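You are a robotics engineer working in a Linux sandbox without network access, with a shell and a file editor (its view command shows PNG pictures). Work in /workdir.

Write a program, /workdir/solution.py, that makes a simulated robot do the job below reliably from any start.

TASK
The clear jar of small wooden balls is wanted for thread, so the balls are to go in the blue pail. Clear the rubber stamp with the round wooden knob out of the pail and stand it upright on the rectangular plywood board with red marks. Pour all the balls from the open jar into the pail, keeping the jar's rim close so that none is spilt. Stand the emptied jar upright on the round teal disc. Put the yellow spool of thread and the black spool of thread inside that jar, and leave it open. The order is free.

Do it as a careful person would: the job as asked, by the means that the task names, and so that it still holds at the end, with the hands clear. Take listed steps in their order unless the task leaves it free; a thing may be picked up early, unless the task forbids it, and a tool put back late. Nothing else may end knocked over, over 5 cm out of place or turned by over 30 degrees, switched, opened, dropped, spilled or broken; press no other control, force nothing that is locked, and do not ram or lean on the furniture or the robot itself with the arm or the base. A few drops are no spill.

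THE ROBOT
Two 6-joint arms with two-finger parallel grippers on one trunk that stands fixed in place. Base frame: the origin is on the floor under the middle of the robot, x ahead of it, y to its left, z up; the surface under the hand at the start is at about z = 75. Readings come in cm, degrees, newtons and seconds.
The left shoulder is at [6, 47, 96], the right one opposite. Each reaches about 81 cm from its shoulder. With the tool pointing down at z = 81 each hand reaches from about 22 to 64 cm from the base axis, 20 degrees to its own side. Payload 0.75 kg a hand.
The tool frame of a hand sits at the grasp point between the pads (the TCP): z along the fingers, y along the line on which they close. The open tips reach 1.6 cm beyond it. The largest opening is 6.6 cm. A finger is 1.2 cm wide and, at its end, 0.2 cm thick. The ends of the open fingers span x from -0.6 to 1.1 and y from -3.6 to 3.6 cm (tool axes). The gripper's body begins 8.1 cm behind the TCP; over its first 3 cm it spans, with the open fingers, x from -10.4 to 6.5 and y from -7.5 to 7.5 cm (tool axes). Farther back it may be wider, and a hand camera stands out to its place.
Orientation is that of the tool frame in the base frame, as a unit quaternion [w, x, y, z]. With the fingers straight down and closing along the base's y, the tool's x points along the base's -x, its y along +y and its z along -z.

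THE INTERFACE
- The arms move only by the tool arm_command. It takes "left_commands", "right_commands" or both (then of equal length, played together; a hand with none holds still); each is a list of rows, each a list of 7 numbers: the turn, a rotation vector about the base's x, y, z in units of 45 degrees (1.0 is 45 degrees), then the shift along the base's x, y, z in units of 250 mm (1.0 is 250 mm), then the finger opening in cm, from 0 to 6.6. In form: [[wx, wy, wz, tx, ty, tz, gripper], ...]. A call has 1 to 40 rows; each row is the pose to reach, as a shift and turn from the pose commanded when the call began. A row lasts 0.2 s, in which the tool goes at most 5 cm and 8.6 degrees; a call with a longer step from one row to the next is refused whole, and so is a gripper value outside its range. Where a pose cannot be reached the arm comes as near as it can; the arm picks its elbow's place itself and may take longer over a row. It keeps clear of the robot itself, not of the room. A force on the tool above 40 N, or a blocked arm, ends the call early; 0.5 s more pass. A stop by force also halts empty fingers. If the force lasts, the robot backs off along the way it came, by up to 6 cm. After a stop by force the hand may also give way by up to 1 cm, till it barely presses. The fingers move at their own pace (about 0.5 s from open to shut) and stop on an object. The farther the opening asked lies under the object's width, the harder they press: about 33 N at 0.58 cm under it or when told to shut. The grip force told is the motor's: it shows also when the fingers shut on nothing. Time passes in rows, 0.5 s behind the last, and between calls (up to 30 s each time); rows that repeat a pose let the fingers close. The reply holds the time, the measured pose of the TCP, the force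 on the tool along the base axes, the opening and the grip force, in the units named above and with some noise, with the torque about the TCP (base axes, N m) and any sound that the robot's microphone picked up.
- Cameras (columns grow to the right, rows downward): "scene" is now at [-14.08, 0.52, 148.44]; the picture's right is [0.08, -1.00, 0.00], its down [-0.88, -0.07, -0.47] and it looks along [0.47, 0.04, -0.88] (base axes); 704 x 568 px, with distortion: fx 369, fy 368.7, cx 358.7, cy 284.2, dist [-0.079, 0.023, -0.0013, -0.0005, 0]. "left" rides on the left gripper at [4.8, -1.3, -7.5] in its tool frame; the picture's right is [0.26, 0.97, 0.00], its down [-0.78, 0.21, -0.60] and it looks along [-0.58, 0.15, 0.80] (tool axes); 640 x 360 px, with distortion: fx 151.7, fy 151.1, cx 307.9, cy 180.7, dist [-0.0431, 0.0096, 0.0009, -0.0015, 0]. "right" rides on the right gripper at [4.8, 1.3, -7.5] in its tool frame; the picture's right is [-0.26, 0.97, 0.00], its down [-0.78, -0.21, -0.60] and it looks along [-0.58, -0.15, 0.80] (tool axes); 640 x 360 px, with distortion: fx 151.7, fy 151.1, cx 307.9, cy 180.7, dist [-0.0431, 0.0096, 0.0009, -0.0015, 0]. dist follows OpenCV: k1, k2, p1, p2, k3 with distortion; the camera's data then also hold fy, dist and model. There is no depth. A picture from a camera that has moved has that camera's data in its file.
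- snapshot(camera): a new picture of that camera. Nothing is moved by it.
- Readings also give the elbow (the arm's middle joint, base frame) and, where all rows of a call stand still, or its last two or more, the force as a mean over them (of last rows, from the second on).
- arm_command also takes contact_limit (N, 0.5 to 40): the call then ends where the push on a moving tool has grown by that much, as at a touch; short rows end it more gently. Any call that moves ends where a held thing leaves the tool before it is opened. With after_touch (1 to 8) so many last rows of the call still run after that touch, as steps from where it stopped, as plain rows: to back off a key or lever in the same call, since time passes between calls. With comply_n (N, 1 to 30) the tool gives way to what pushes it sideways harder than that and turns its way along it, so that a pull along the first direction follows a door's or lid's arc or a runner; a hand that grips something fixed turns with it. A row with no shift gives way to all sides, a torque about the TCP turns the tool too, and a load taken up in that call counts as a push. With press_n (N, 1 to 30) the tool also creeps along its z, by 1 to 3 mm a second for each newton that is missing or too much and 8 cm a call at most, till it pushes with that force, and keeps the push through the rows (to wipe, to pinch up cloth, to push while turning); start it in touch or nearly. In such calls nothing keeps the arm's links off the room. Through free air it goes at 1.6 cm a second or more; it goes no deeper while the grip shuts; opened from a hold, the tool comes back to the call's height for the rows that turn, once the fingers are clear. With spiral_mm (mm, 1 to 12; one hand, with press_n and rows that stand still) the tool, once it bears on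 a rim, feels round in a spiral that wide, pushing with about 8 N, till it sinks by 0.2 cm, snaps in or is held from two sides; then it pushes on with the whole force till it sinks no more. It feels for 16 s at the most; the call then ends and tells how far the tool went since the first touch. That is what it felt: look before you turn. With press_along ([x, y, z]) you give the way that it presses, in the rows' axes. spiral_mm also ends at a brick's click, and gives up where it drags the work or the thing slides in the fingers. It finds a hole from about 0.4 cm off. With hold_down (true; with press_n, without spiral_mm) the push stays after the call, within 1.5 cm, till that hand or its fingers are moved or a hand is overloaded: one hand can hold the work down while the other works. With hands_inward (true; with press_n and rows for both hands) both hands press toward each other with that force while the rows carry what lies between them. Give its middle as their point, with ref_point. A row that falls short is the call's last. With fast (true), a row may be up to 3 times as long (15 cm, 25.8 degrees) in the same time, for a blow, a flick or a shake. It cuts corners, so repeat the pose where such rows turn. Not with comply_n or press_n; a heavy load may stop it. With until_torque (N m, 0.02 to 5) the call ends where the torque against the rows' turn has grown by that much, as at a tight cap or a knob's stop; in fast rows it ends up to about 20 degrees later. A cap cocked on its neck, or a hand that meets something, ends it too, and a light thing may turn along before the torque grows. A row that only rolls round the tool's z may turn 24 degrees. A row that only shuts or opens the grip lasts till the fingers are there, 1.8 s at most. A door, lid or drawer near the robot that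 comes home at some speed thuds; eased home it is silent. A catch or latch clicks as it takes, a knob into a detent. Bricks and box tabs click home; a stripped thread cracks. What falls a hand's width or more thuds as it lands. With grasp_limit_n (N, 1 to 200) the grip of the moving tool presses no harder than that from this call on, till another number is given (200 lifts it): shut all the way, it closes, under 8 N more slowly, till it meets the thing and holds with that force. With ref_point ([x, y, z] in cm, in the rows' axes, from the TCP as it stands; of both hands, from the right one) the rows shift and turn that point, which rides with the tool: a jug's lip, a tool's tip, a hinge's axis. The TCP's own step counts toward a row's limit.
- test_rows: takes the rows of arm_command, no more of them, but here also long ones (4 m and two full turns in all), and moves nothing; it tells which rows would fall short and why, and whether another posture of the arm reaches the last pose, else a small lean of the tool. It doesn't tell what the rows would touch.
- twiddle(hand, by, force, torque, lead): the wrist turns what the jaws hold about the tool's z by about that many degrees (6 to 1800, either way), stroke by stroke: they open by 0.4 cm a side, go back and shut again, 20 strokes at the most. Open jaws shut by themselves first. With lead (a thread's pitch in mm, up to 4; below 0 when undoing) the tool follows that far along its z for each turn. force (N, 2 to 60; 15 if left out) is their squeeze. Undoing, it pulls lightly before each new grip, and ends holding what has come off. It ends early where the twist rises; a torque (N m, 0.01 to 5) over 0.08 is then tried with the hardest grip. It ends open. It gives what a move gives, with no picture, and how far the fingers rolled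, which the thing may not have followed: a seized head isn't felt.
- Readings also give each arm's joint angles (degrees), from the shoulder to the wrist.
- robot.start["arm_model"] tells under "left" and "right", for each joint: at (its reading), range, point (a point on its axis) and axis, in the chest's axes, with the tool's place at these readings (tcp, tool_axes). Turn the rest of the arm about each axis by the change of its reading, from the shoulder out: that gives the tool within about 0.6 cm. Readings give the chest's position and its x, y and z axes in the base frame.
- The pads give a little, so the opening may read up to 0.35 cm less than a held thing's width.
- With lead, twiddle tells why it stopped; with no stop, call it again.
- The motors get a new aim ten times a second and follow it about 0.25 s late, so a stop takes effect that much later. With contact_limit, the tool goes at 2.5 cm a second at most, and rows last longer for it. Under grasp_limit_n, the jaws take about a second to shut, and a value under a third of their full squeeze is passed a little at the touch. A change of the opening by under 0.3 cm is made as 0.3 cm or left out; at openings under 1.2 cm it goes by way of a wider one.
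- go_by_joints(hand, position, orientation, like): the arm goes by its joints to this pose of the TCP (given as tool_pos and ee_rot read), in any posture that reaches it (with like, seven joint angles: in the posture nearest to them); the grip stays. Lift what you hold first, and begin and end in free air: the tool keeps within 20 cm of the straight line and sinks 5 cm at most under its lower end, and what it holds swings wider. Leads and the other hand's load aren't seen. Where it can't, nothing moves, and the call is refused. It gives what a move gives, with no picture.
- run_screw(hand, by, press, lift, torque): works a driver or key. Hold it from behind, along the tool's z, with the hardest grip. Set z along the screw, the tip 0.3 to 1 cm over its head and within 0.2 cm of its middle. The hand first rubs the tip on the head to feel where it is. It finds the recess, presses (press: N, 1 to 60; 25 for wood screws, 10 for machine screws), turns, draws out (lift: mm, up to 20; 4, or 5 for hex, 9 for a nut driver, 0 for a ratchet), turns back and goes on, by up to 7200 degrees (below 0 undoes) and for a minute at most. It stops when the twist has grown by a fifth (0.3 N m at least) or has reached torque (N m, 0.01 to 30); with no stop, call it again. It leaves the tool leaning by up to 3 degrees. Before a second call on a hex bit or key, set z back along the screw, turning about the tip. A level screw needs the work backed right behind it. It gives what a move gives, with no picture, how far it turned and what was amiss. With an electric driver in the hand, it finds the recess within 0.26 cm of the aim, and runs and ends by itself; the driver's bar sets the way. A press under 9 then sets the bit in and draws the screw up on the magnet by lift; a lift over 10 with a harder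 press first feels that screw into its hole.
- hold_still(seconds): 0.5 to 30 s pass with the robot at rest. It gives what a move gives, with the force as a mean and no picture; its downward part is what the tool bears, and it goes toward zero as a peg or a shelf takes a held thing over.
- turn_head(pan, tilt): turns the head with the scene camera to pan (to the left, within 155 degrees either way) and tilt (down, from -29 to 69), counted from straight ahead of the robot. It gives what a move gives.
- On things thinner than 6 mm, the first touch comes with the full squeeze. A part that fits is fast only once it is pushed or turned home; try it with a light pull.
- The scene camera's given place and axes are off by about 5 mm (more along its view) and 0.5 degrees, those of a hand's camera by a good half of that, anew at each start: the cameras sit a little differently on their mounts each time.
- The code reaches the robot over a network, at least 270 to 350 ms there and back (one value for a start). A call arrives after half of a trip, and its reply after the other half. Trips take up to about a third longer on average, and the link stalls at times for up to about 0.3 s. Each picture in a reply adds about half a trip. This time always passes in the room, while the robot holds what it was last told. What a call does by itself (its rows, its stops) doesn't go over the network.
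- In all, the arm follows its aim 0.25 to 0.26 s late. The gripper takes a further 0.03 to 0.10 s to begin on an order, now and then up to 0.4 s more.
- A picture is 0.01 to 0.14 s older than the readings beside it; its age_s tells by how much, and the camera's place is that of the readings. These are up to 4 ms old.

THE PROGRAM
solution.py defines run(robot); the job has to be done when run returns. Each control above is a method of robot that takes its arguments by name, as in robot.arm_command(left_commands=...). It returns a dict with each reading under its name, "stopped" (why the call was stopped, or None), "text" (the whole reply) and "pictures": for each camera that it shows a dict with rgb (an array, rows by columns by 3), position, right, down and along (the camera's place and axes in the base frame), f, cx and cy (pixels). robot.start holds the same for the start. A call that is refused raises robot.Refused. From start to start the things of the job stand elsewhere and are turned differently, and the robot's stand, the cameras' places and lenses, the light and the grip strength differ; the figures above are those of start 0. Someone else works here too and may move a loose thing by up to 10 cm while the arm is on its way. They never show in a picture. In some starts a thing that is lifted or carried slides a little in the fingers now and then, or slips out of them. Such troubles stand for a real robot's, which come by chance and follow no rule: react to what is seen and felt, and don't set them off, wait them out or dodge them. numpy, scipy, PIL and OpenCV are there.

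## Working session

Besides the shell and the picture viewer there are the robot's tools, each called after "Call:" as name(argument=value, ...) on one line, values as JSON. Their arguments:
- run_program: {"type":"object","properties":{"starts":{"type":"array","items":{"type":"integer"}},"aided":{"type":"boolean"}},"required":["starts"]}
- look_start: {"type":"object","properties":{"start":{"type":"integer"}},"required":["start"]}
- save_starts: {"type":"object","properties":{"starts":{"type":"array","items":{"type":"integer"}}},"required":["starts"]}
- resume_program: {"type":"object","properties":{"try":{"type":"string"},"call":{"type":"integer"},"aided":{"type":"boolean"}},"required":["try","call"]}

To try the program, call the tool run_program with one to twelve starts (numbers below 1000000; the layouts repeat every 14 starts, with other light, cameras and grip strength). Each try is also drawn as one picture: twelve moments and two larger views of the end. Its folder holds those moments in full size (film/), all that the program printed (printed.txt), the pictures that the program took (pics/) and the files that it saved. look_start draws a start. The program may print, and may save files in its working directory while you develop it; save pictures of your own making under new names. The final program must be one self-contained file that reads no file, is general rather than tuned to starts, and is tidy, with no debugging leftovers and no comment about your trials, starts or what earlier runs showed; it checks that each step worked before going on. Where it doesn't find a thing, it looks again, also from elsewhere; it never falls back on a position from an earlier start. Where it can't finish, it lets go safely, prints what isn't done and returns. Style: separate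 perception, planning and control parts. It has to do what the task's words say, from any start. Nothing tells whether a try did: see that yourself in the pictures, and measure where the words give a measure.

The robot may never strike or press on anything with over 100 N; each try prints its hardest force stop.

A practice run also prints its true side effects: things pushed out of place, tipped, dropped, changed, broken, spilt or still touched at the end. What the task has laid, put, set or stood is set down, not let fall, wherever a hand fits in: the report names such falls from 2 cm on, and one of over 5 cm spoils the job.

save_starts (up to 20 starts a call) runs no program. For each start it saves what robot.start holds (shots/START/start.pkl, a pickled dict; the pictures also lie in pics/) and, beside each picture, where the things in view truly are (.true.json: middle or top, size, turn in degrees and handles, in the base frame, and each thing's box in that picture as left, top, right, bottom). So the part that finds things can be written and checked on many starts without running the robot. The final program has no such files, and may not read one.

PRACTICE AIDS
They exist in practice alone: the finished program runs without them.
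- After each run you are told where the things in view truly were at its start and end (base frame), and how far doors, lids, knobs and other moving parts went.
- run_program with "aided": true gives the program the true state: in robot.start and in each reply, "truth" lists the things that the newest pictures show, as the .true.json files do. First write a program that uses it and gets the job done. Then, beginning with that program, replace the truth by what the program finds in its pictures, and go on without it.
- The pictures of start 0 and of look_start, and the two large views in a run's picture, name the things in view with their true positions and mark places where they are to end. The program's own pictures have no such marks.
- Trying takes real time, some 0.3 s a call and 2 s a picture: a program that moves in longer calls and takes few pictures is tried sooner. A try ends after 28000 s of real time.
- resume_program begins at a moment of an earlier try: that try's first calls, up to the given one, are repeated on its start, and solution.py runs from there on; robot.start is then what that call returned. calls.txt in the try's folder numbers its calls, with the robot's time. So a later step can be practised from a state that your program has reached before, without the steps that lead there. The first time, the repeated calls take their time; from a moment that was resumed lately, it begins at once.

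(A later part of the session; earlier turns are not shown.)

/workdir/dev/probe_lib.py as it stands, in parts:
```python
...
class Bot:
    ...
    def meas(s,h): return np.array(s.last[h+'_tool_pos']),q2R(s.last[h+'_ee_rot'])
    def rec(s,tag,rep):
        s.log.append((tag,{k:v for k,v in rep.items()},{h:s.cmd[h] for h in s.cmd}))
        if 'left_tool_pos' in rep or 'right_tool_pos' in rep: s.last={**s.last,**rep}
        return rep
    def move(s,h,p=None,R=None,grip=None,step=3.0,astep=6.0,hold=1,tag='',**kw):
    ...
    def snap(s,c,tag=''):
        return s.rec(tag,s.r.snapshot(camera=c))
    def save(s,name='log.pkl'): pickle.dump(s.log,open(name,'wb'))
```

View /tmp/b.png

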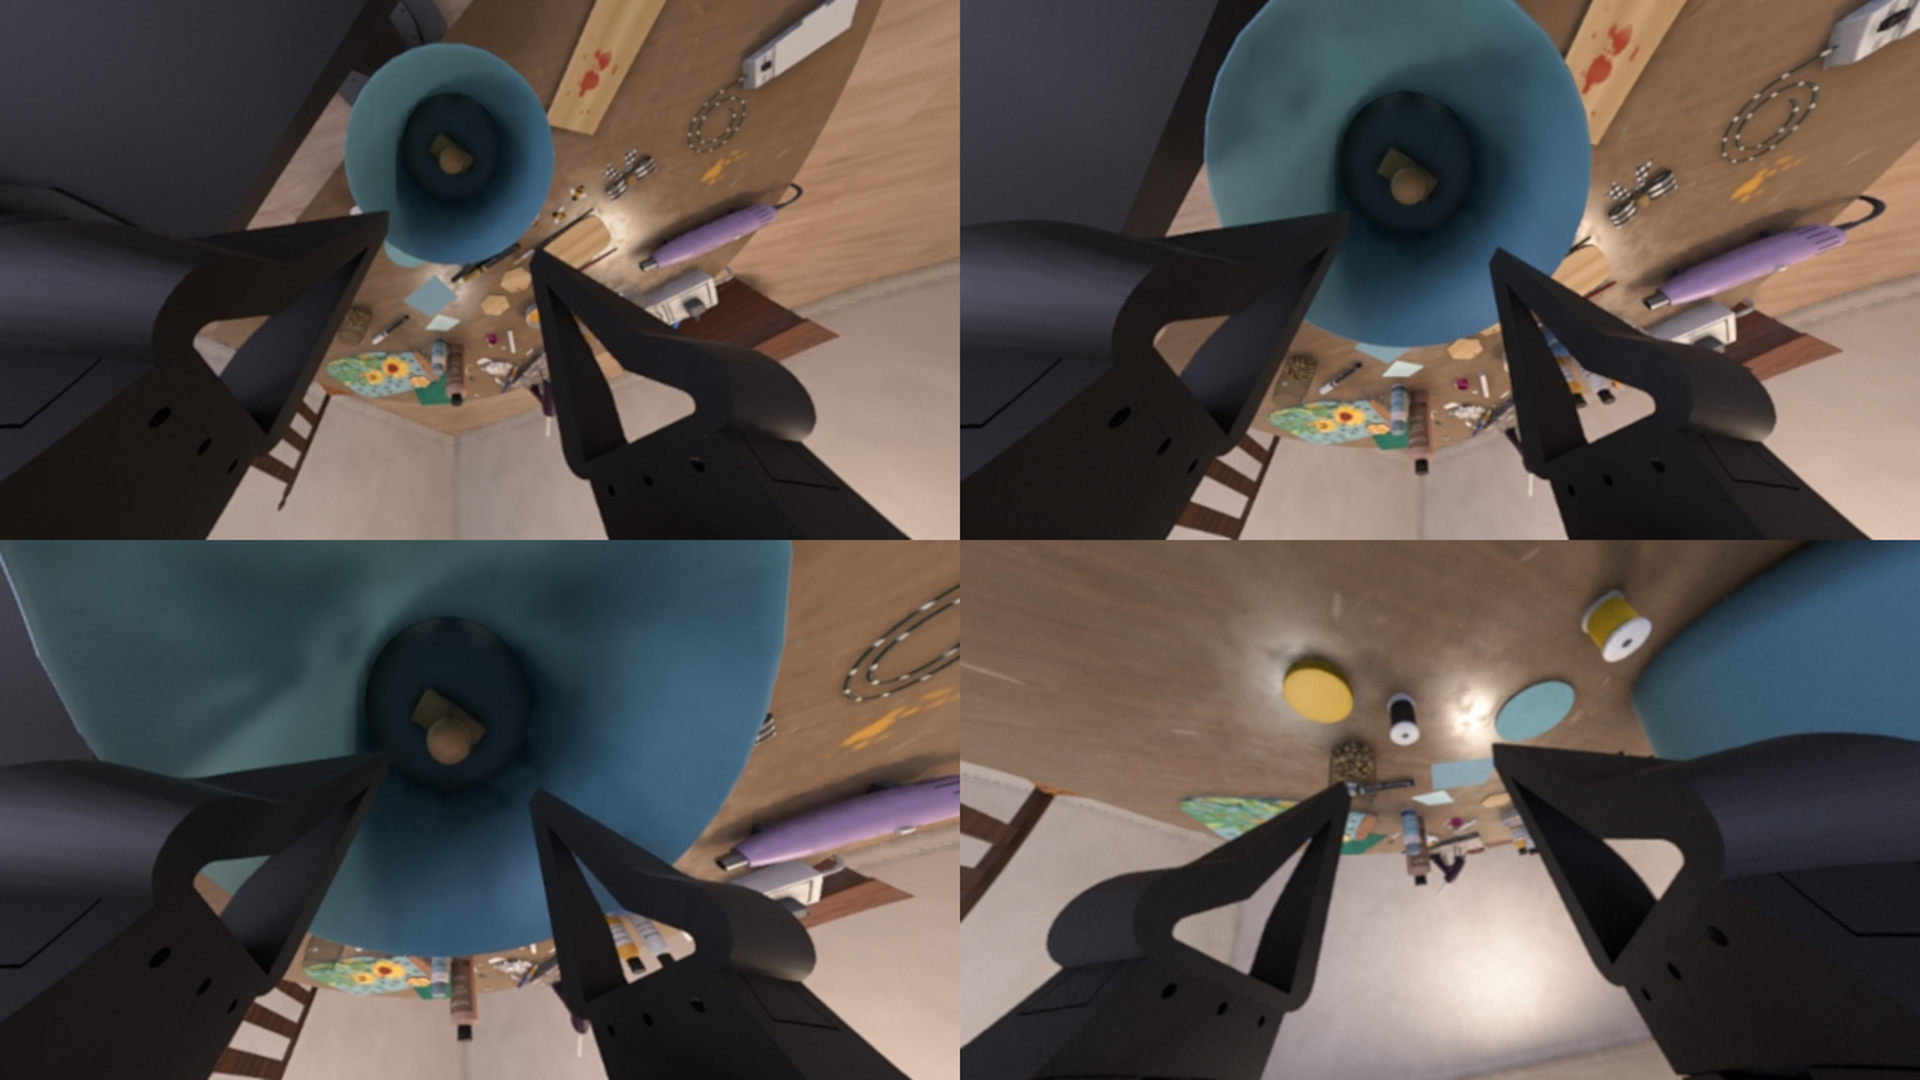

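View /tmp/a.png

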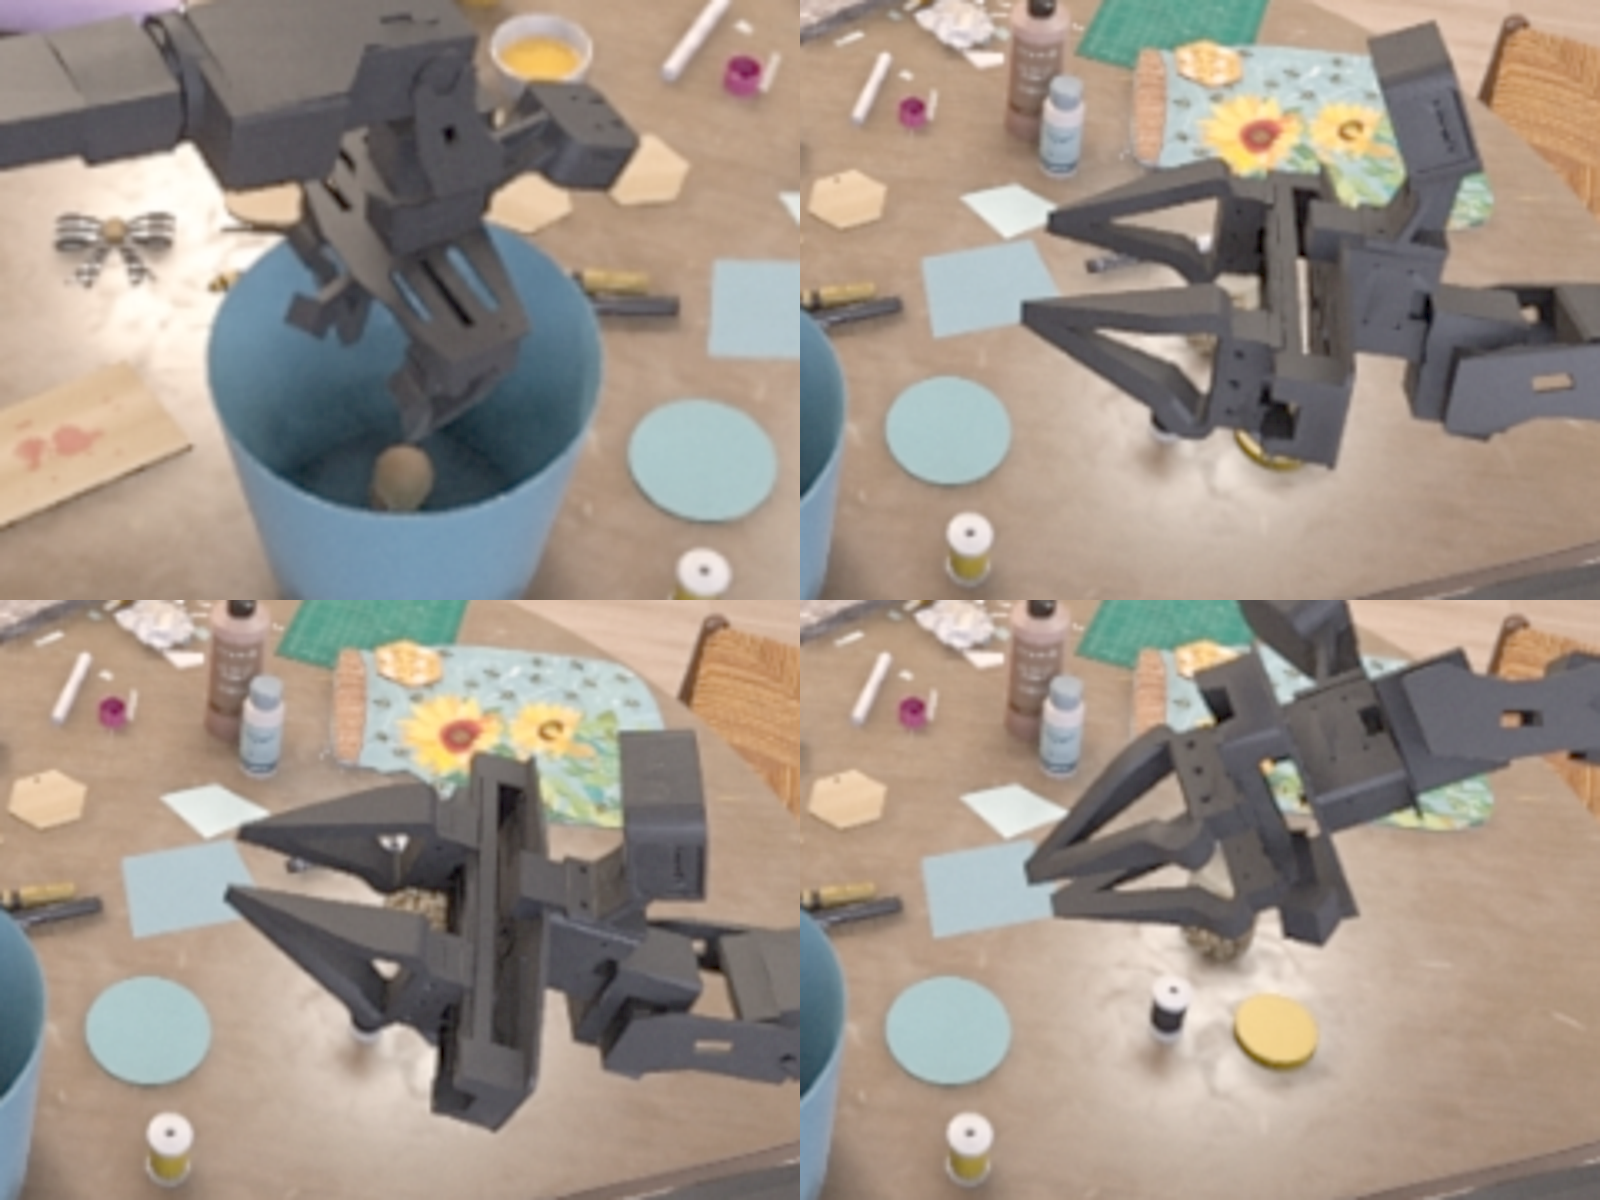

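```bash
cd /workdir && cat > dev/geo.py <<'EOF'
import numpy as np, cv2, json, pickle
from scipy.spatial.transform import Rotation as Rot
def q2R(q): return Rot.from_quat([q[1],q[2],q[3],q[0]]).as_matrix()
def R2q(R):
    x,y,z,w=Rot.from_matrix(R).as_quat(); return [float(w),float(x),float(y),float(z)]
def rv(v): return Rot.from_rotvec(v).as_matrix()
def logR(R): return Rot.from_matrix(R).as_rotvec()
def tool_R(heading, pitch, roll=0.0):
    h,p=np.radians([heading,pitch])
    z=np.array([np.cos(h)*np.cos(p),np.sin(h)*np.cos(p),-np.sin(p)])
    y=np.array([-np.sin(h),np.cos(h),0]); x=np.cross(y,z)
    return np.column_stack([x,y,z])@rv([0,0,np.radians(roll)])
class Cam:
    def __init__(s,pic):
        s.rgb=pic.get('rgb'); s.p=np.array(pic['position'],float)
        R=np.column_stack([pic['right'],pic['down'],pic['along']]); u,_,v=np.linalg.svd(R); s.R=u@v
        s.K=np.array([[pic['f'],0,pic['cx']],[0,pic.get('fy',pic['f']),pic['cy']],[0,0,1.]])
        s.d=np.array(pic.get('dist',[0]*5),float)
    def project(s,P,R=None,p=None):
        R=s.R if R is None else R; p=s.p if p is None else p
        X=(np.asarray(P,float)-p)@R
        z=np.maximum(X[...,2],1e-3); x=X[...,0]/z; y=X[...,1]/z
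        r2=np.minimum(x*x+y*y,25.); k1,k2,p1,p2,k3=s.d
        g=1+r2*(k1+r2*(k2+r2*k3))
        xd=x*g+2*p1*x*y+p2*(r2+2*x*x); yd=y*g+p1*(r2+2*y*y)+2*p2*x*y
        return np.stack([s.K[0,0]*xd+s.K[0,2],s.K[1,1]*yd+s.K[1,2]],-1)
    def rays(s,uv):
        uv=np.asarray(uv,float); sh=uv.shape[:-1]
        n=cv2.undistortPointsIter(uv.reshape(-1,1,2),s.K,s.d,None,None,(3,40,1e-9)).reshape(-1,2)
        d=np.c_[n,np.ones(len(n))]@s.R.T
        return (d/np.linalg.norm(d,axis=1,keepdims=True)).reshape(sh+(3,))
    def on_plane(s,uv,z):
        d=s.rays(uv); return s.p+d*((z-s.p[2])/d[...,2])[...,None]
    def ortho(s,x0,x1,y0,y1,res,z=75.,img=None):
        xs=np.arange(x1,x0,-res); ys=np.arange(y1,y0,-res)
        P=np.stack(np.broadcast_arrays(xs[:,None],ys[None,:],z),-1)
        uv=s.project(P).astype(np.float32)
        uv[((P-s.p)@s.R[:,2])<0.5]=-10
        return cv2.remap(s.rgb if img is None else img,uv[...,0],uv[...,1],cv2.INTER_CUBIC)
def load(path):
    pic=json.load(open(path+'.json')); pic['rgb']=cv2.imread(path+'.png')[...,::-1].copy(); return pic
def fk(model,q,chest=np.array([0,0,96.])):
    R=np.eye(3); t=np.zeros(3)
    for i in range(7):
        a=np.array(model['axis'][i]); n=np.linalg.norm(a)
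        if n<0.5: continue
        Ri=rv(a/n*np.radians(q[i]-model['at'][i])); p=np.array(model['point'][i])
        t=t+R@(p-Ri@p); R=R@Ri
    return R@np.array(model['tcp'])+t+chest, R@np.array(model['tool_axes']).T
EOF
cat > /tmp/t.py <<'EOF'
import sys; sys.path.insert(0,'dev')
from geo import *
L=pickle.load(open('runs/002_start0/log.pkl','rb'))
M=L[0][1]['arm_model']
for h in ('left','right'):
    print(h,'zero', fk(M[h],[0]*7)[0].round(2), fk(M[h],[0]*7)[1].round(2).tolist())
    for i in (0,1,3,4,5,6):
        q=[0]*7;q[i]=10
        p,R=fk(M[h],q); print('  j',i,np.degrees(logR(R@fk(M[h],[0]*7)[1].T)).round(1),p.round(2))
for tag,r,c in L[1:]:
    if 't' not in r: continue
    for h in ('left','right'):
        p,R=fk(M[h],r[h+'_joint angles'])
        print(tag,h,(p-r[h+'_tool_pos']).round(2),np.degrees(logR(R@q2R(r[h+'_ee_rot']).T)).round(2),end=' | ')
    print()
o=[Cam(load('runs/002_start0/pics/'+n)).ortho(18,85,-55,55,0.15) for n in ('000_scene','003_left','000_right','018_right')]
cv2.imwrite('/tmp/a.png',np.vstack([np.hstack(o[:2]),np.hstack(o[2:])])[...,::-1])
EOF
python3 /tmp/t.py
```

```text
left zero [ 11.96  46.99 175.98] [[1.0, 0.0, -0.0], [-0.0, 1.0, -0.0], [0.0, 0.0, 1.0]]
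  j 0 [ -0.   0. -10.] [ 11.87  45.96 175.98]
  j 1 [-0. 10.  0.] [ 25.76  47.   173.73]
  j 3 [-0. 10. -0.] [ 20.64  47.   175.22]
  j 4 [ -0.  -0. -10.] [ 11.96  46.99 175.98]
  j 5 [-0. 10.  0.] [ 15.43  46.99 175.67]
  j 6 [ -0.   0. -10.] [ 11.96  47.   175.98]
right zero [ 11.97 -47.   175.98] [[1.0, -0.0, -0.0], [0.0, 1.0, -0.0], [0.0, 0.0, 1.0]]
  j 0 [-0. -0. 10.] [ 11.88 -45.97 175.98]
  j 1 [ 0. 10.  0.] [ 25.76 -47.01 173.72]
  j 3 [ 0. 10. -0.] [ 20.64 -47.01 175.21]
  j 4 [ 0. -0. 10.] [ 11.97 -47.   175.98]
  j 5 [ 0. 10.  0.] [ 15.43 -47.01 175.67]
  j 6 [ 0. -0. 10.] [ 11.97 -47.01 175.98]
above pail left [-0.02 -0.    0.01] [ 0.01  0.07 -0.08] | above pail right [ 0.03  0.01 -0.03] [-0.   -0.11 -0.05] | 
pail 98 left [ 0.   -0.01  0.01] [-0.09 -0.05 -0.02] | pail 98 right [-0.   -0.01 -0.04] [-0.08 -0.04 -0.05] | 
pail 91 left [-0.02  0.04 -0.01] [0.04 0.02 0.07] | pail 91 right [-0.   -0.01 -0.04] [-0.08 -0.04 -0.05] | 
up left [-0.02 -0.    0.01] [-0.02 -0.07  0.03] | up right [-0.02  0.02 -0.  ] [ 0.06 -0.04 -0.01] | 
away left [ 0.01 -0.01 -0.01] [ 0.04 -0.03 -0.11] | away right [-0.02  0.02 -0.  ] [ 0.06 -0.04 -0.01] | 
jar view left [ 0.05  0.01 -0.03] [ 0.1   0.05 -0.01] | jar view right [0.03 0.02 0.04] [ 0.11 -0.02  0.12] | 
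jar view2 left [ 0.01  0.02 -0.02] [ 0.1   0.05 -0.01] | jar view2 right [-0.02 -0.07  0.01] [-0.09 -0.07 -0.11] | 
jar view3 left [ 0.02  0.01 -0.02] [ 0.1   0.05 -0.01] | jar view3 right [-0.05 -0.01 -0.01] [ 0.04  0.02 -0.06] | 
jar view4 left [-0.01 -0.03 -0.02] [-0.04  0.03 -0.02] | jar view4 right [-0.04 -0.02 -0.03] [-0.03  0.1   0.07] | 
spool left [ 0.   -0.04 -0.03] [ 0.01  0.13 -0.02] | spool right [-0. -0. -0.] [-0.02  0.05  0.03] | 
spool left [-0.01 -0.04  0.03] [-0.05  0.05 -0.02] | spool right [ 0.03 -0.02 -0.03] [-0.03 -0.   -0.04] | 
up left [-0.01 -0.03  0.01] [-0.05  0.05 -0.02] | up right [0.01 0.01 0.02] [ 0.1   0.   -0.09] | 
side show left [-0.05 -0.01 -0.01] [ 0.05 -0.   -0.02] | side show right [ 0.03 -0.   -0.05] [-0.04  0.05 -0.04] | 
side show left [-0.05 -0.01 -0.03] [ 0.05 -0.   -0.02] | side show right [ 0.02 -0.01  0.01] [ 0.08 -0.    0.  ] | 
side show left [-0.01  0.04 -0.01] [0.05 0.02 0.08] | side show right [-0.06 -0.   -0.03] [-0.02  0.09 -0.08] | 
```

View /tmp/a.png

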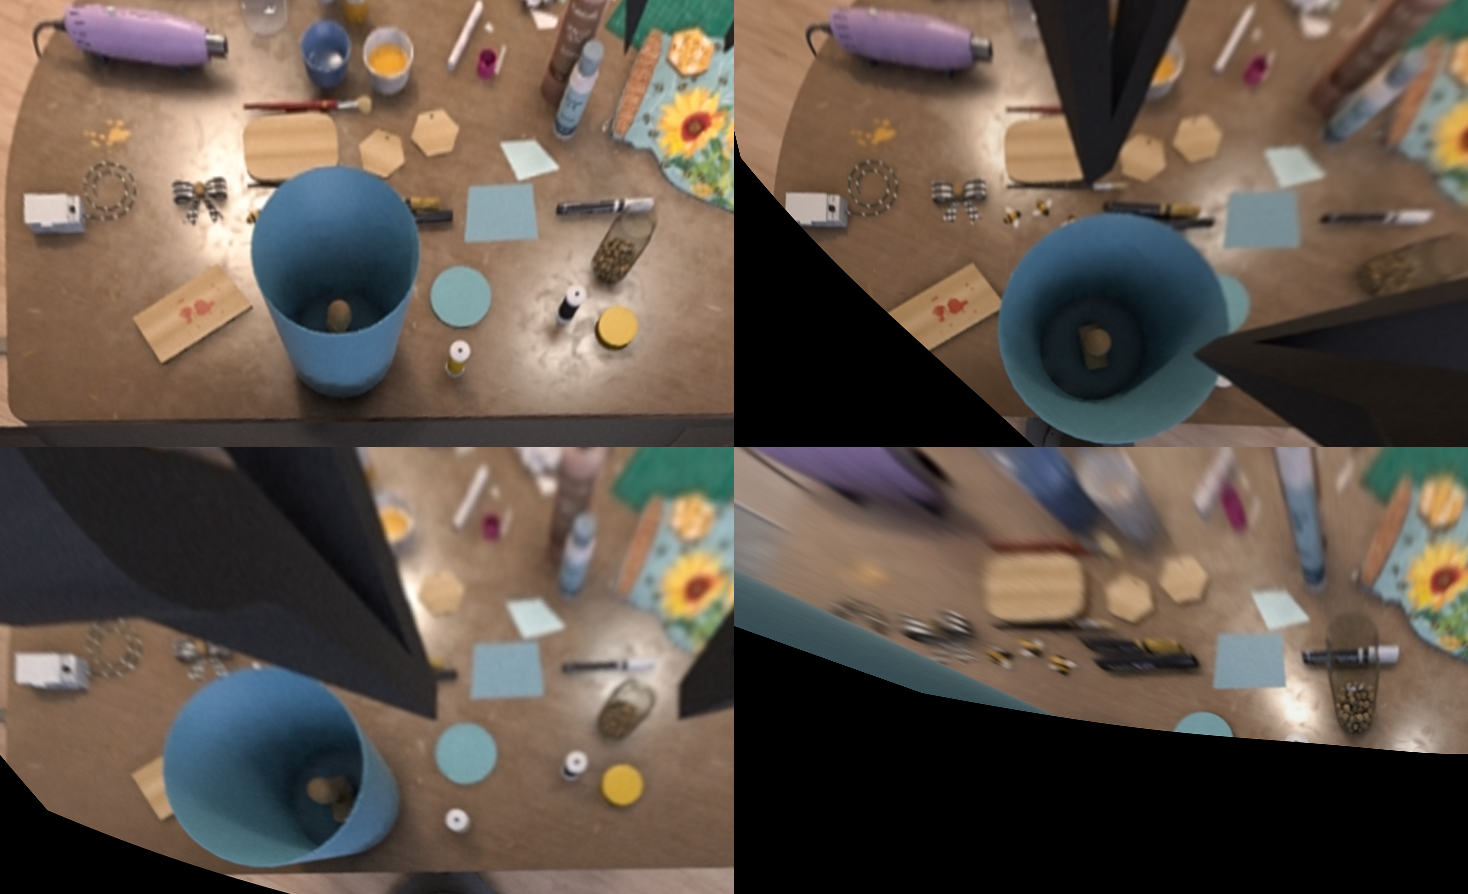

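```bash
cd /workdir && cat >> dev/geo.py <<'EOF'

SIDE={'left':-1,'right':1}
UP=np.hypot(5.96,30.); UPA=np.arctan2(5.96,30.); FORE=30.; TOOL=19.98
def Rz(a): c,s=np.cos(a),np.sin(a); return np.array([[c,-s,0],[s,c,0],[0,0,1.]])
def Ry(a): c,s=np.cos(a),np.sin(a); return np.array([[c,0,s],[0,1,0],[-s,0,c]])
def shoulder(h): return np.array([6.,-47*SIDE[h],96.])
def ik(h,p,R,branch=1):
    s=SIDE[h]; w=np.asarray(p)-TOOL*R[:,2]-shoulder(h); d=np.linalg.norm(w)
    if d>UP+FORE-0.05: return None
    yaw=np.arctan2(w[1],w[0]); a=np.arctan2(np.hypot(w[0],w[1]),w[2])
    u=a-np.arccos((UP*UP+d*d-FORE*FORE)/(2*UP*d)); f=a+np.arccos((FORE*FORE+d*d-UP*UP)/(2*FORE*d))
    W=(Rz(yaw)@Ry(f)).T@R
    q5=branch*np.arccos(np.clip(W[2,2],-1,1)); q4=np.arctan2(branch*W[1,2],branch*W[0,2]); q6=np.arctan2(branch*W[2,1],-branch*W[2,0])
    return np.degrees([s*yaw,u-UPA,0,f-(u-UPA),s*q4,q5,s*q6])
EOF
cat > dev/reg.py <<'EOF'
from geo import *
from scipy.optimize import least_squares
def feat(rgb):
    l=np.log(rgb.astype(np.float32)+12)
    f=np.dstack([l.mean(2),(l[...,0]-l[...,2])*1.2,(l[...,1]-l.mean(2))*2.5])
    return f
def register(ref,cam,z=75.2,verbose=False,box=(22,85,-58,52)):
    H,W=cam.rgb.shape[:2]
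    if not hasattr(cam,'_n'):
        g=np.stack(np.meshgrid(np.arange(W),np.arange(H)),-1).astype(float); cam._n=cam.rays(g)@cam.R
    R0,p0=cam.R.copy(),cam.p.copy(); R,p=R0.copy(),p0.copy()
    F=cv2.GaussianBlur(feat(cam.rgb),(0,0),0.8); G=feat(ref.rgb)
    x=np.zeros(6)
    for it,(search,half) in enumerate([(22,9),(5,8),(3,8)]):
        d=cam._n@R.T; t=(z-p[2])/np.minimum(d[...,2],-1e-3); P=p+d*t[...,None]
        ok=(d[...,2]<-0.15)&(P[...,0]>box[0])&(P[...,0]<box[1])&(P[...,1]>box[2])&(P[...,1]<box[3])
        uv=ref.project(P).astype(np.float32); uv[~ok]=-5
        S=cv2.GaussianBlur(cv2.remap(G,uv[...,0],uv[...,1],cv2.INTER_LINEAR),(0,0),0.7)
        m=cv2.erode(ok.astype(np.uint8),np.ones((2*half+3,)*2),borderValue=0)
        e=sum(cv2.cornerMinEigenVal(np.ascontiguousarray(S[...,k]),7) for k in range(3))*m
        pk=(e==cv2.dilate(e,np.ones((7,7))))&(e>e.max()*0.002)
        ys,xs=np.nonzero(pk); o=np.argsort(-e[ys,xs])[:400]
        A=[];B=[]
        for v,u in zip(ys[o],xs[o]):
            T=S[v-half:v+half+1,u-half:u+half+1]
            v0,u0=max(0,v-half-search),max(0,u-half-search)
            I=F[v0:v+half+search+1,u0:u+half+search+1]
            c=cv2.matchTemplate(I,T,cv2.TM_CCOEFF_NORMED); _,mx,_,(a,b)=cv2.minMaxLoc(c)
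            if mx<(0.7 if it==0 else 0.8) or a in(0,c.shape[1]-1) or b in(0,c.shape[0]-1): continue
            da=0.5*(c[b,a-1]-c[b,a+1])/(c[b,a-1]-2*mx+c[b,a+1]-1e-9); db=0.5*(c[b-1,a]-c[b+1,a])/(c[b-1,a]-2*mx+c[b+1,a]-1e-9)
            A.append(P[v,u]);B.append([u0+a+da+half,v0+b+db+half])
        if len(A)<6: return None
        A=np.array(A);B=np.array(B)
        if it==0:
            da=(A-p)/np.linalg.norm(A-p,axis=1)[:,None]; db=cam.rays(B); best=(-1,None); rng=np.random.default_rng(0)
            for _ in range(200):
                i=rng.choice(len(A),2,replace=False)
                u_,_,v_=np.linalg.svd(da[i].T@db[i]); D=u_@np.diag([1,1,np.linalg.det(u_@v_)])@v_
                sc=np.exp(-(np.linalg.norm(db@D.T-da,axis=1)/0.02)**2).sum()
                if sc>best[0] and np.trace(D)>2.96: best=(sc,D)
            if best[1] is None: return None
            x[:3]=logR(best[1])
        for sig in ([3,2] if it==0 else [1.5,0.8]):
            for _ in range(4):
                r=np.linalg.norm(cam.project(A,rv(x[:3])@R0,p0+x[3:])-B,axis=1); w=1/(1+(r/sig)**2)
                f=lambda x:np.r_[((cam.project(A,rv(x[:3])@R0,p0+x[3:])-B)*w[:,None]).ravel(),x[3:]/0.8,x[:3]/0.07]
                sol=least_squares(f,x,method='lm'); x=sol.x
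        R,p=rv(x[:3])@R0,p0+x[3:]
    inl=r<1.2
    sd=np.sqrt(np.diag(np.linalg.inv(sol.jac.T@sol.jac)))
    return dict(R=R,p=p,x=x,n=len(A),inl=int(inl.sum()),A=A,B=B,r=r,sd=sd)
EOF
cat > /tmp/t.py <<'EOF'
import sys,time; sys.path.insert(0,'dev')
from reg import *
np.set_printoptions(suppress=True,linewidth=200)
d='runs/002_start0/pics/'
ref=Cam(load(d+'000_scene')); ims=[]
for n in '000_left 003_left 005_left 007_left 000_right 013_right 018_right 021_right 023_right 025_right'.split():
    c=Cam(load(d+n)); t=time.time(); o=register(ref,c)
    if o is None: print(n,None); continue
    print(n,o['n'],o['inl'],'rot',np.degrees(o['x'][:3]).round(1),'pos',o['x'][3:].round(2),'sd',np.degrees(o['sd'][:3]).round(2),o['sd'][3:].round(2),'%.1fs'%(time.time()-t))
    im=c.rgb.copy()
    for b,r in zip(o['B'],o['r']): cv2.circle(im,tuple(int(round(v)) for v in b),2,(0,255,0) if r<1.2 else (255,0,0),-1)
    ims.append(im)
for s in range(0,20):
  ref=Cam(load(f'shots/{s}/pics/000_scene')); print(s,end=' ')
  for h in('left','right'):
    o=register(ref,Cam(load(f'shots/{s}/pics/000_{h}')))
    print(None if o is None else (h[0],o['inl'],np.degrees(o['x'][:3]).round(1).tolist(),o['x'][3:].round(1).tolist()),end=' ')
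  print()
cv2.imwrite('/tmp/a.png',np.vstack([np.hstack(ims[1:3]),np.hstack([ims[4],ims[-2]])])[...,::-1])
EOF
python3 /tmp/t.py
```

```text
000_left 25 14 rot [2.5 1.5 2.9] pos [-0.07 -0.03 -0.21] sd [0.79 0.89 0.48] [0.75 0.7  0.47] 0.6s
003_left 67 57 rot [ 2.  -0.5  2.9] pos [-0.03  0.78 -0.15] sd [0.17 0.36 0.14] [0.26 0.24 0.22] 0.6s
005_left 72 49 rot [ 2.2 -0.8  2. ] pos [ 0.16  0.68 -0.1 ] sd [0.11 0.29 0.12] [0.16 0.16 0.17] 0.8s
007_left 15 8 rot [ 2.  -0.3  2. ] pos [ 0.15  0.25 -0.07] sd [0.19 0.62 0.19] [0.21 0.2  0.45] 0.8s
000_right 45 34 rot [-0.4 -1.6 -0.1] pos [ 0.19  1.22 -0.71] sd [0.2  0.39 0.13] [0.36 0.23 0.25] 0.5s
013_right 54 36 rot [ 0.1 -0.3  1.8] pos [ 0.63  0.97 -0.07] sd [0.27 0.36 0.32] [0.15 0.32 0.22] 0.5s
018_right 56 39 rot [ 0.1 -0.2  1.7] pos [ 0.57  1.06 -0.08] sd [0.25 0.33 0.29] [0.13 0.29 0.2 ] 0.5s
021_right 45 31 rot [ 0.1 -1.   1.6] pos [ 0.54  0.61 -0.35] sd [0.28 0.39 0.16] [0.14 0.16 0.16] 0.6s
023_right 35 22 rot [-0.2 -1.1  1.5] pos [ 0.28  1.08 -0.14] sd [0.37 0.38 0.22] [0.14 0.24 0.17] 0.5s
025_right 23 10 rot [ 0.7 -1.3  2.1] pos [ 0.32  0.87 -0.46] sd [0.79 0.56 0.53] [0.19 0.38 0.25] 0.5s
0 ('l', 14, [2.5, 1.5, 2.9], [-0.1, -0.0, -0.2]) ('r', 34, [-0.4, -1.6, -0.1], [0.2, 1.2, -0.7]) 
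1 ('l', 14, [0.5, 0.4, 1.5], [0.3, 0.3, 0.3]) ('r', 36, [2.8, 0.3, -4.4], [0.5, 1.0, -0.1]) 
2 ('l', 18, [4.2, -1.7, -3.3], [0.2, -0.2, 0.1]) ('r', 32, [2.5, -1.7, -0.5], [0.2, 0.3, -0.4]) 
3 ('l', 19, [4.3, -0.1, 2.8], [-0.1, -0.1, 0.2]) ('r', 36, [1.3, -1.2, -0.3], [0.4, -0.0, 0.1]) 
4 ('l', 30, [-0.0, 3.1, -1.0], [0.6, 0.6, 0.3]) ('r', 53, [-0.4, -1.7, 1.0], [0.1, 0.4, -0.1]) 
5 ('l', 7, [-2.1, -0.7, 1.6], [-0.3, 0.0, 0.4]) ('r', 33, [-1.8, -3.3, 0.2], [0.5, 0.3, -0.7]) 
6 ('l', 20, [-1.9, 1.9, -5.5], [-0.9, 0.1, 0.7]) ('r', 31, [-1.3, 2.3, -0.5], [-0.4, -0.2, 0.5]) 
7 ('l', 10, [1.3, 1.3, -2.3], [0.2, 0.1, -0.2]) ('r', 27, [-1.3, -0.3, 0.4], [0.2, -0.3, 0.2]) 
8 ('l', 9, [3.4, 0.8, -1.7], [-0.1, 0.2, 0.2]) ('r', 43, [-0.2, -3.2, -2.6], [-0.0, 0.6, -0.4]) 
9 ('l', 12, [2.0, 1.2, -2.6], [-0.1, 0.2, 0.0]) ('r', 37, [1.4, -0.0, -2.0], [0.2, 0.8, -0.3]) 
10 ('l', 9, [2.6, 0.5, -0.2], [0.0, 0.3, 0.1]) ('r', 52, [0.8, -0.4, -3.6], [0.0, 0.6, -0.0]) 
11 ('l', 9, [-1.4, 0.9, -2.1], [-0.3, 0.2, 0.7]) ('r', 36, [-2.0, -1.4, -3.7], [0.8, -0.3, -0.2]) 
12 ('l', 18, [-1.3, -2.8, 2.4], [0.1, 0.6, 0.1]) ('r', 33, [0.4, -0.1, 0.2], [1.2, -0.4, -0.6]) 
13 ('l', 23, [-1.8, 0.3, 4.9], [-0.1, 0.2, 0.6]) ('r', 27, [1.5, 1.3, -2.7], [0.1, -0.1, 0.5]) 
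14 ('l', 19, [2.7, 0.3, 3.4], [-0.1, 0.2, 0.3]) ('r', 28, [-0.4, -1.7, -0.4], [0.1, 1.2, -0.0]) 
15 ('l', 8, [-0.4, -0.1, 1.2], [-0.1, 0.5, 0.1]) ('r', 33, [1.8, -0.1, -4.6], [0.1, 0.2, 0.5]) 
16 ('l', 12, [4.2, -2.0, -3.8], [0.3, -0.1, -0.3]) ('r', 28, [2.4, -1.6, -0.6], [-0.2, 0.6, 0.0]) 
17 ('l', 18, [5.4, -0.2, 3.0], [0.9, -0.0, -0.7]) ('r', 31, [1.6, -1.7, -0.6], [0.4, 0.3, -0.3]) 
18 ('l', 20, [0.6, 3.1, -1.6], [0.4, 0.6, 0.2]) ('r', 40, [-0.1, -2.1, 0.9], [0.1, 1.0, -0.5]) 
19 ('l', 11, [-0.9, -1.3, 2.9], [0.1, 0.1, 0.1]) ('r', 29, [-2.3, -2.6, 0.9], [-0.0, 0.9, -0.1]) 
```

View /tmp/a.png

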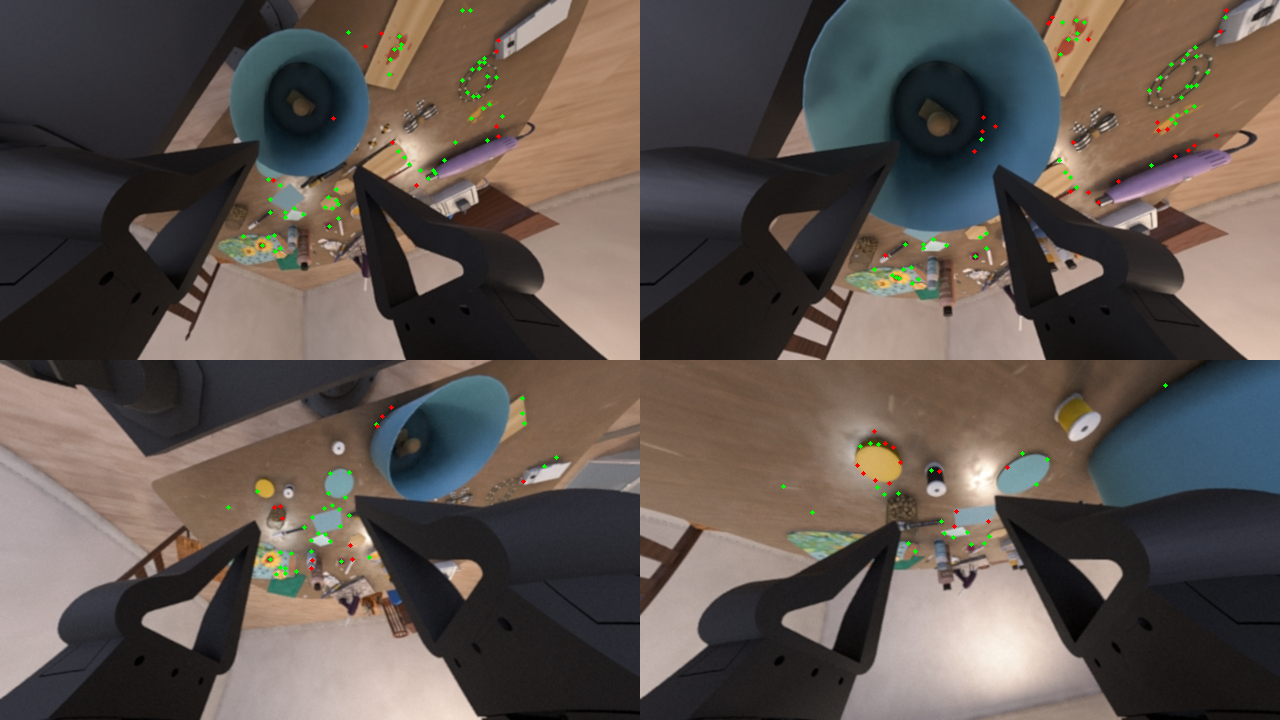

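```bash
cd /workdir && cat dev/geo.py dev/probe_lib.py > solution.py; cat >> solution.py <<'EOF'
def joints(b,h,p,R,br,tag=''):
    q=ik(h,np.array(p,float),R,br); print('ik',q.round(0))
    try:
        rep=b.r.go_by_joints(hand=h,position=[float(v) for v in p],orientation=R2q(R),like=[float(v) for v in q])
    except b.r.Refused as e:
        print('REFUSED',e); return
    b.cmd[h]=(np.array(p,float),R); b.rec(tag,rep); pm,Rm=b.meas(h)
    print(tag,'joints',rep[h+'_joint angles'],(pm-p).round(2),np.degrees(logR(Rm@R.T)).round(1),rep['t'],[l for l in rep['text'].split('\n') if not l.startswith(('left_','right_','chest','head','t:'))])
def run(robot):
    b=Bot(robot); b.rec('start',robot.start)
    J=np.array([44.6,-37.4-0.9,0]); u=np.array([np.cos(.244),np.sin(.244),0]); Z=np.array([0,0,1.])
    R=tool_R(14,90)
    b.move('right',J+4.8*u+[0,-1.3,94],R,tag='top'); b.snap('right','r')
    b.move('right',J+4.8*u+[0,-1.3,86.5],R,tag='top'); b.snap('right','r')
    b.move('right',J+0*u+[0,0,86.5],R,tag='top'); b.snap('right','r')
    b.move('right',[37.5,-31.5,86.5],R,tag='spool'); b.snap('right','r')
    b.move('right',[37.5,-31.5,82],R,tag='spool'); b.snap('right','r')
    p=np.array([37.5,-31.5,88.]); b.move('right',p,R,tag='up',hold=3)
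    for d in [(0,0,-.3)]*4+[(0,0,.3)]*4+[(0,.3,0)]*4+[(0,-.3,0)]*4+[(.3,0,0)]*4+[(-.3,0,0)]*4:
        p=p+d; b.move('right',p,R,tag='step',hold=1)
    b.rec('hold',robot.hold_still(seconds=2)); print(b.meas('right')[0]-p)
    b.move('right',J+[0,0,97],tool_R(14,80),tag='up')
    R=tool_R(14,30)
    joints(b,'right',J-3*u+93*Z,R,-1,'neg'); b.snap('right','r')
    b.move('right',J-6*u+86*Z,R,tag='near'); print(b.last['right_joint angles']); b.snap('right','r')
    b.move('right',J-6*u+82.5*Z,R,tag='near'); print(b.last['right_joint angles']); b.snap('right','r')
    b.move('right',J-4.5*u+81.5*Z,R,tag='near'); print(b.last['right_joint angles']); b.snap('right','r'); b.snap('scene','s')
    b.move('right',J-6*u+95*Z,R,tag='up');print(b.last['right_joint angles'])
    b.move('right',[36,-5,103],tool_R(45,5),tag='pour');print(b.last['right_joint angles'])
    for r in (-60,-120,-150):
        b.move('right',[36,-5,103],tool_R(45,5,r),tag='pour');print(b.last['right_joint angles']); b.snap('scene','s')
    b.save()
EOF
```

```text
(no output)
```

Call:
run_program(starts=[0])

```text
start 0: the program ran to its end; ended at 72 s after 54 calls; force stops 0; side effects: none; picture: runs/003_start0/film.png
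truly, at the start (base frame, cm): price stamp middle [33.3, 2.9, 79.3], turned 14.0 degrees; plywood offcut middle [38.2, 24.9, 75.3], turned -58.0 degrees; craft ball jar middle [44.6, -37.4, 79.0], turned 88.0 degrees; slop pail middle [33.3, 2.9, 83.5], turned 14.0 degrees; teal wooden round middle [40.1, -15.0, 75.2], turned 83.0 degrees; thread spool middle [29.7, -14.0, 77.1], turned 68.0 degrees; thread spool middle [37.5, -30.6, 77.1], turned -92.0 degrees; craft ball jar lid middle [35.0, -38.0, 75.6], turned -90.0 degrees
truly, at the end (base frame, cm): price stamp middle [33.3, 2.9, 79.3], turned 14.0 degrees; plywood offcut middle [38.2, 24.9, 75.3], turned -58.0 degrees; craft ball jar middle [44.6, -37.4, 79.0], turned 88.0 degrees; slop pail middle [33.3, 2.9, 83.5], turned 14.0 degrees; teal wooden round middle [40.1, -15.0, 75.2], turned 83.0 degrees; thread spool middle [29.7, -14.0, 77.1], turned 68.0 degrees; thread spool middle [37.5, -30.6, 77.1], turned -92.0 degrees; black paint marker middle [51.5, -6.4, 75.7], turned 3.0 degrees; black marker cap middle [51.8, -11.8, 75.8], turned 3.0 degrees; gold paint marker middle [53.9, -4.4, 75.7], turned -3.0 degrees; gold marker cap middle [53.6, -9.8, 75.8], turned -3.0 degrees; wooden bee middle [51.5, 6.5, 75.3], turned 10.0 degrees; wooden bee middle [54.0, 11.0, 75.3], turned -140.0 degrees; blue test paper middle [52.9, -21.3, 75.0], its own corners [[48.6, -15.8, 75.0], [49.0, -26.8, 75.0], [57.2, -26.0, 75.0], [56.8, -16.5, 75.0]], 100% lying open; round paint brush middle [57.1, 7.5, 75.4], turned 1.0 degrees; bare hexagon tag middle [61.5, -3.5, 75.2], turned -110.0 degrees
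truly, parts that move: decoupage glue bottle flip lid turns from 0 (shut) to 165 (open) degrees: -0 at the start, -0 to -0 on the way, -0 at the end; brown paint bottle flip lid turns from 0 (shut) to 165 (open) degrees: -0 at the start, -0 to -0 on the way, -0 at the end
12.9, -4.9, -1.1] w 6.6 pics [] t 36.9 real 1.9
step right cmd [ 38.7 -31.5  88. ] err [-0.57 -0.29  0.11] rot [ 0.7  0.3 -0.1] stop None F [-13.6, -3.6, -1.1] w 6.6 pics [] t 38.1 real 1.6
step right cmd [ 38.4 -31.5  88. ] err [-0.25 -0.29  0.12] rot [ 0.7  0.2 -0.1] stop None F [0.4, -0.2, 1.8] w 6.6 pics [] t 39.3 real 1.9
step right cmd [ 38.1 -31.5  88. ] err [-0.08 -0.3   0.  ] rot [0.5 0.4 0. ] stop None F [9.6, 2.2, 1.2] w 6.6 pics [] t 40.5 real 1.6
step right cmd [ 37.8 -31.5  88. ] err [-0.18 -0.32 -0.26] rot [0.2 0.8 0. ] stop None F [12.5, 4.5, 1.3] w 6.6 pics [] t 41.7 real 1.6
step right cmd [ 37.5 -31.5  88. ] err [-0.26 -0.33 -0.53] rot [ 0.1  1.3 -0.1] stop None F [14.8, 5.7, -2.3] w 6.6 pics [] t 42.9 real 1.8
[-0.33 -0.32 -0.54]
up right cmd [ 44.6 -38.3  97. ] err [-0.41 -0.17 -1.23] rot [0.2 2.1 0.3] stop None F [-1.6, 0.5, -9.6] w 6.6 pics [] t 47.7 real 2.2
ik [ 11. -10.   0. 152.  -6. -22.   4.]
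neg joints [11.2, -8.3, 0.0, 151.4, -7.5, -21.4, 5.4] [ 0.    0.05 -0.92] [-0.3  1.7  0.4] 50.4 []
near right cmd [ 38.78 -39.75  86.  ] err [0.06 0.14 0.08] rot [0.  0.2 0.2] stop None F [5.5, 1.3, 9.7] w 6.6 pics [] t 52.5 real 2.3
[11.0, 6.0, 0.0, 159.8, -4.0, -45.6, 1.2]
near right cmd [ 38.78 -39.75  82.5 ] err [-0.46 -0.01 -0.21] rot [-0.1  1.   0. ] stop None F [-4.6, -2.4, 10.4] w 6.6 pics [] t 54.4 real 2.2
[10.9, 18.5, 0.0, 159.9, -3.3, -57.5, 0.3]
near right cmd [ 40.23 -39.39  81.5 ] err [-0.44 -0.04 -0.27] rot [-0.   1.   0.1] stop None F [-5.0, -3.3, 10.9] w 6.6 pics [] t 56.0 real 2.0
[11.3, 22.2, 0.0, 156.5, -2.9, -57.7, 0.2]
up right cmd [ 38.78 -39.75  95.  ] err [-0.54 -0.18 -1.26] rot [-0.4  2.   0.3] stop None F [0.3, -1.0, -13.3] w 6.6 pics [] t 58.9 real 3.1
[10.3, -19.5, 0.0, 156.5, -12.8, -15.3, 10.4]
pour right cmd [ 36.  -5. 103.] err [-0.07 -0.64 -0.97] rot [-1.2  0.6 -0.2] stop None F [-5.6, -11.6, 3.0] w 6.6 pics [] t 62.4 real 4.3
[60.0, 7.7, 0.0, 126.0, 24.0, -39.6, -17.6]
pour right cmd [ 36.  -5. 103.] err [-0.11 -0.29 -0.8 ] rot [-0.6  0.7  0.2] stop None F [-4.2, -8.8, 3.3] w 6.6 pics [] t 65.4 real 4.6
[60.1, 8.0, 0.0, 125.4, 23.9, -39.7, -77.2]
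pour right cmd [ 36.  -5. 103.] err [-0.01 -0.29 -0.89] rot [-1.   0.7 -0.2] stop None F [-3.4, -6.9, 2.1] w 6.6 pics [] t 69.1 real 4.1
[60.2, 8.1, 0.0, 125.2, 24.7, -39.5, -138.0]
pour right cmd [ 36.  -5. 103.] err [-0.11 -0.18 -0.81] rot [-0.7  0.9 -0.1] stop None F [-6.7, -9.9, 0.1] w 6.6 pics [] t 71.8 real 2.9
[60.4, 8.1, 0.0, 125.1, 24.6, -39.5, -167.7]
```

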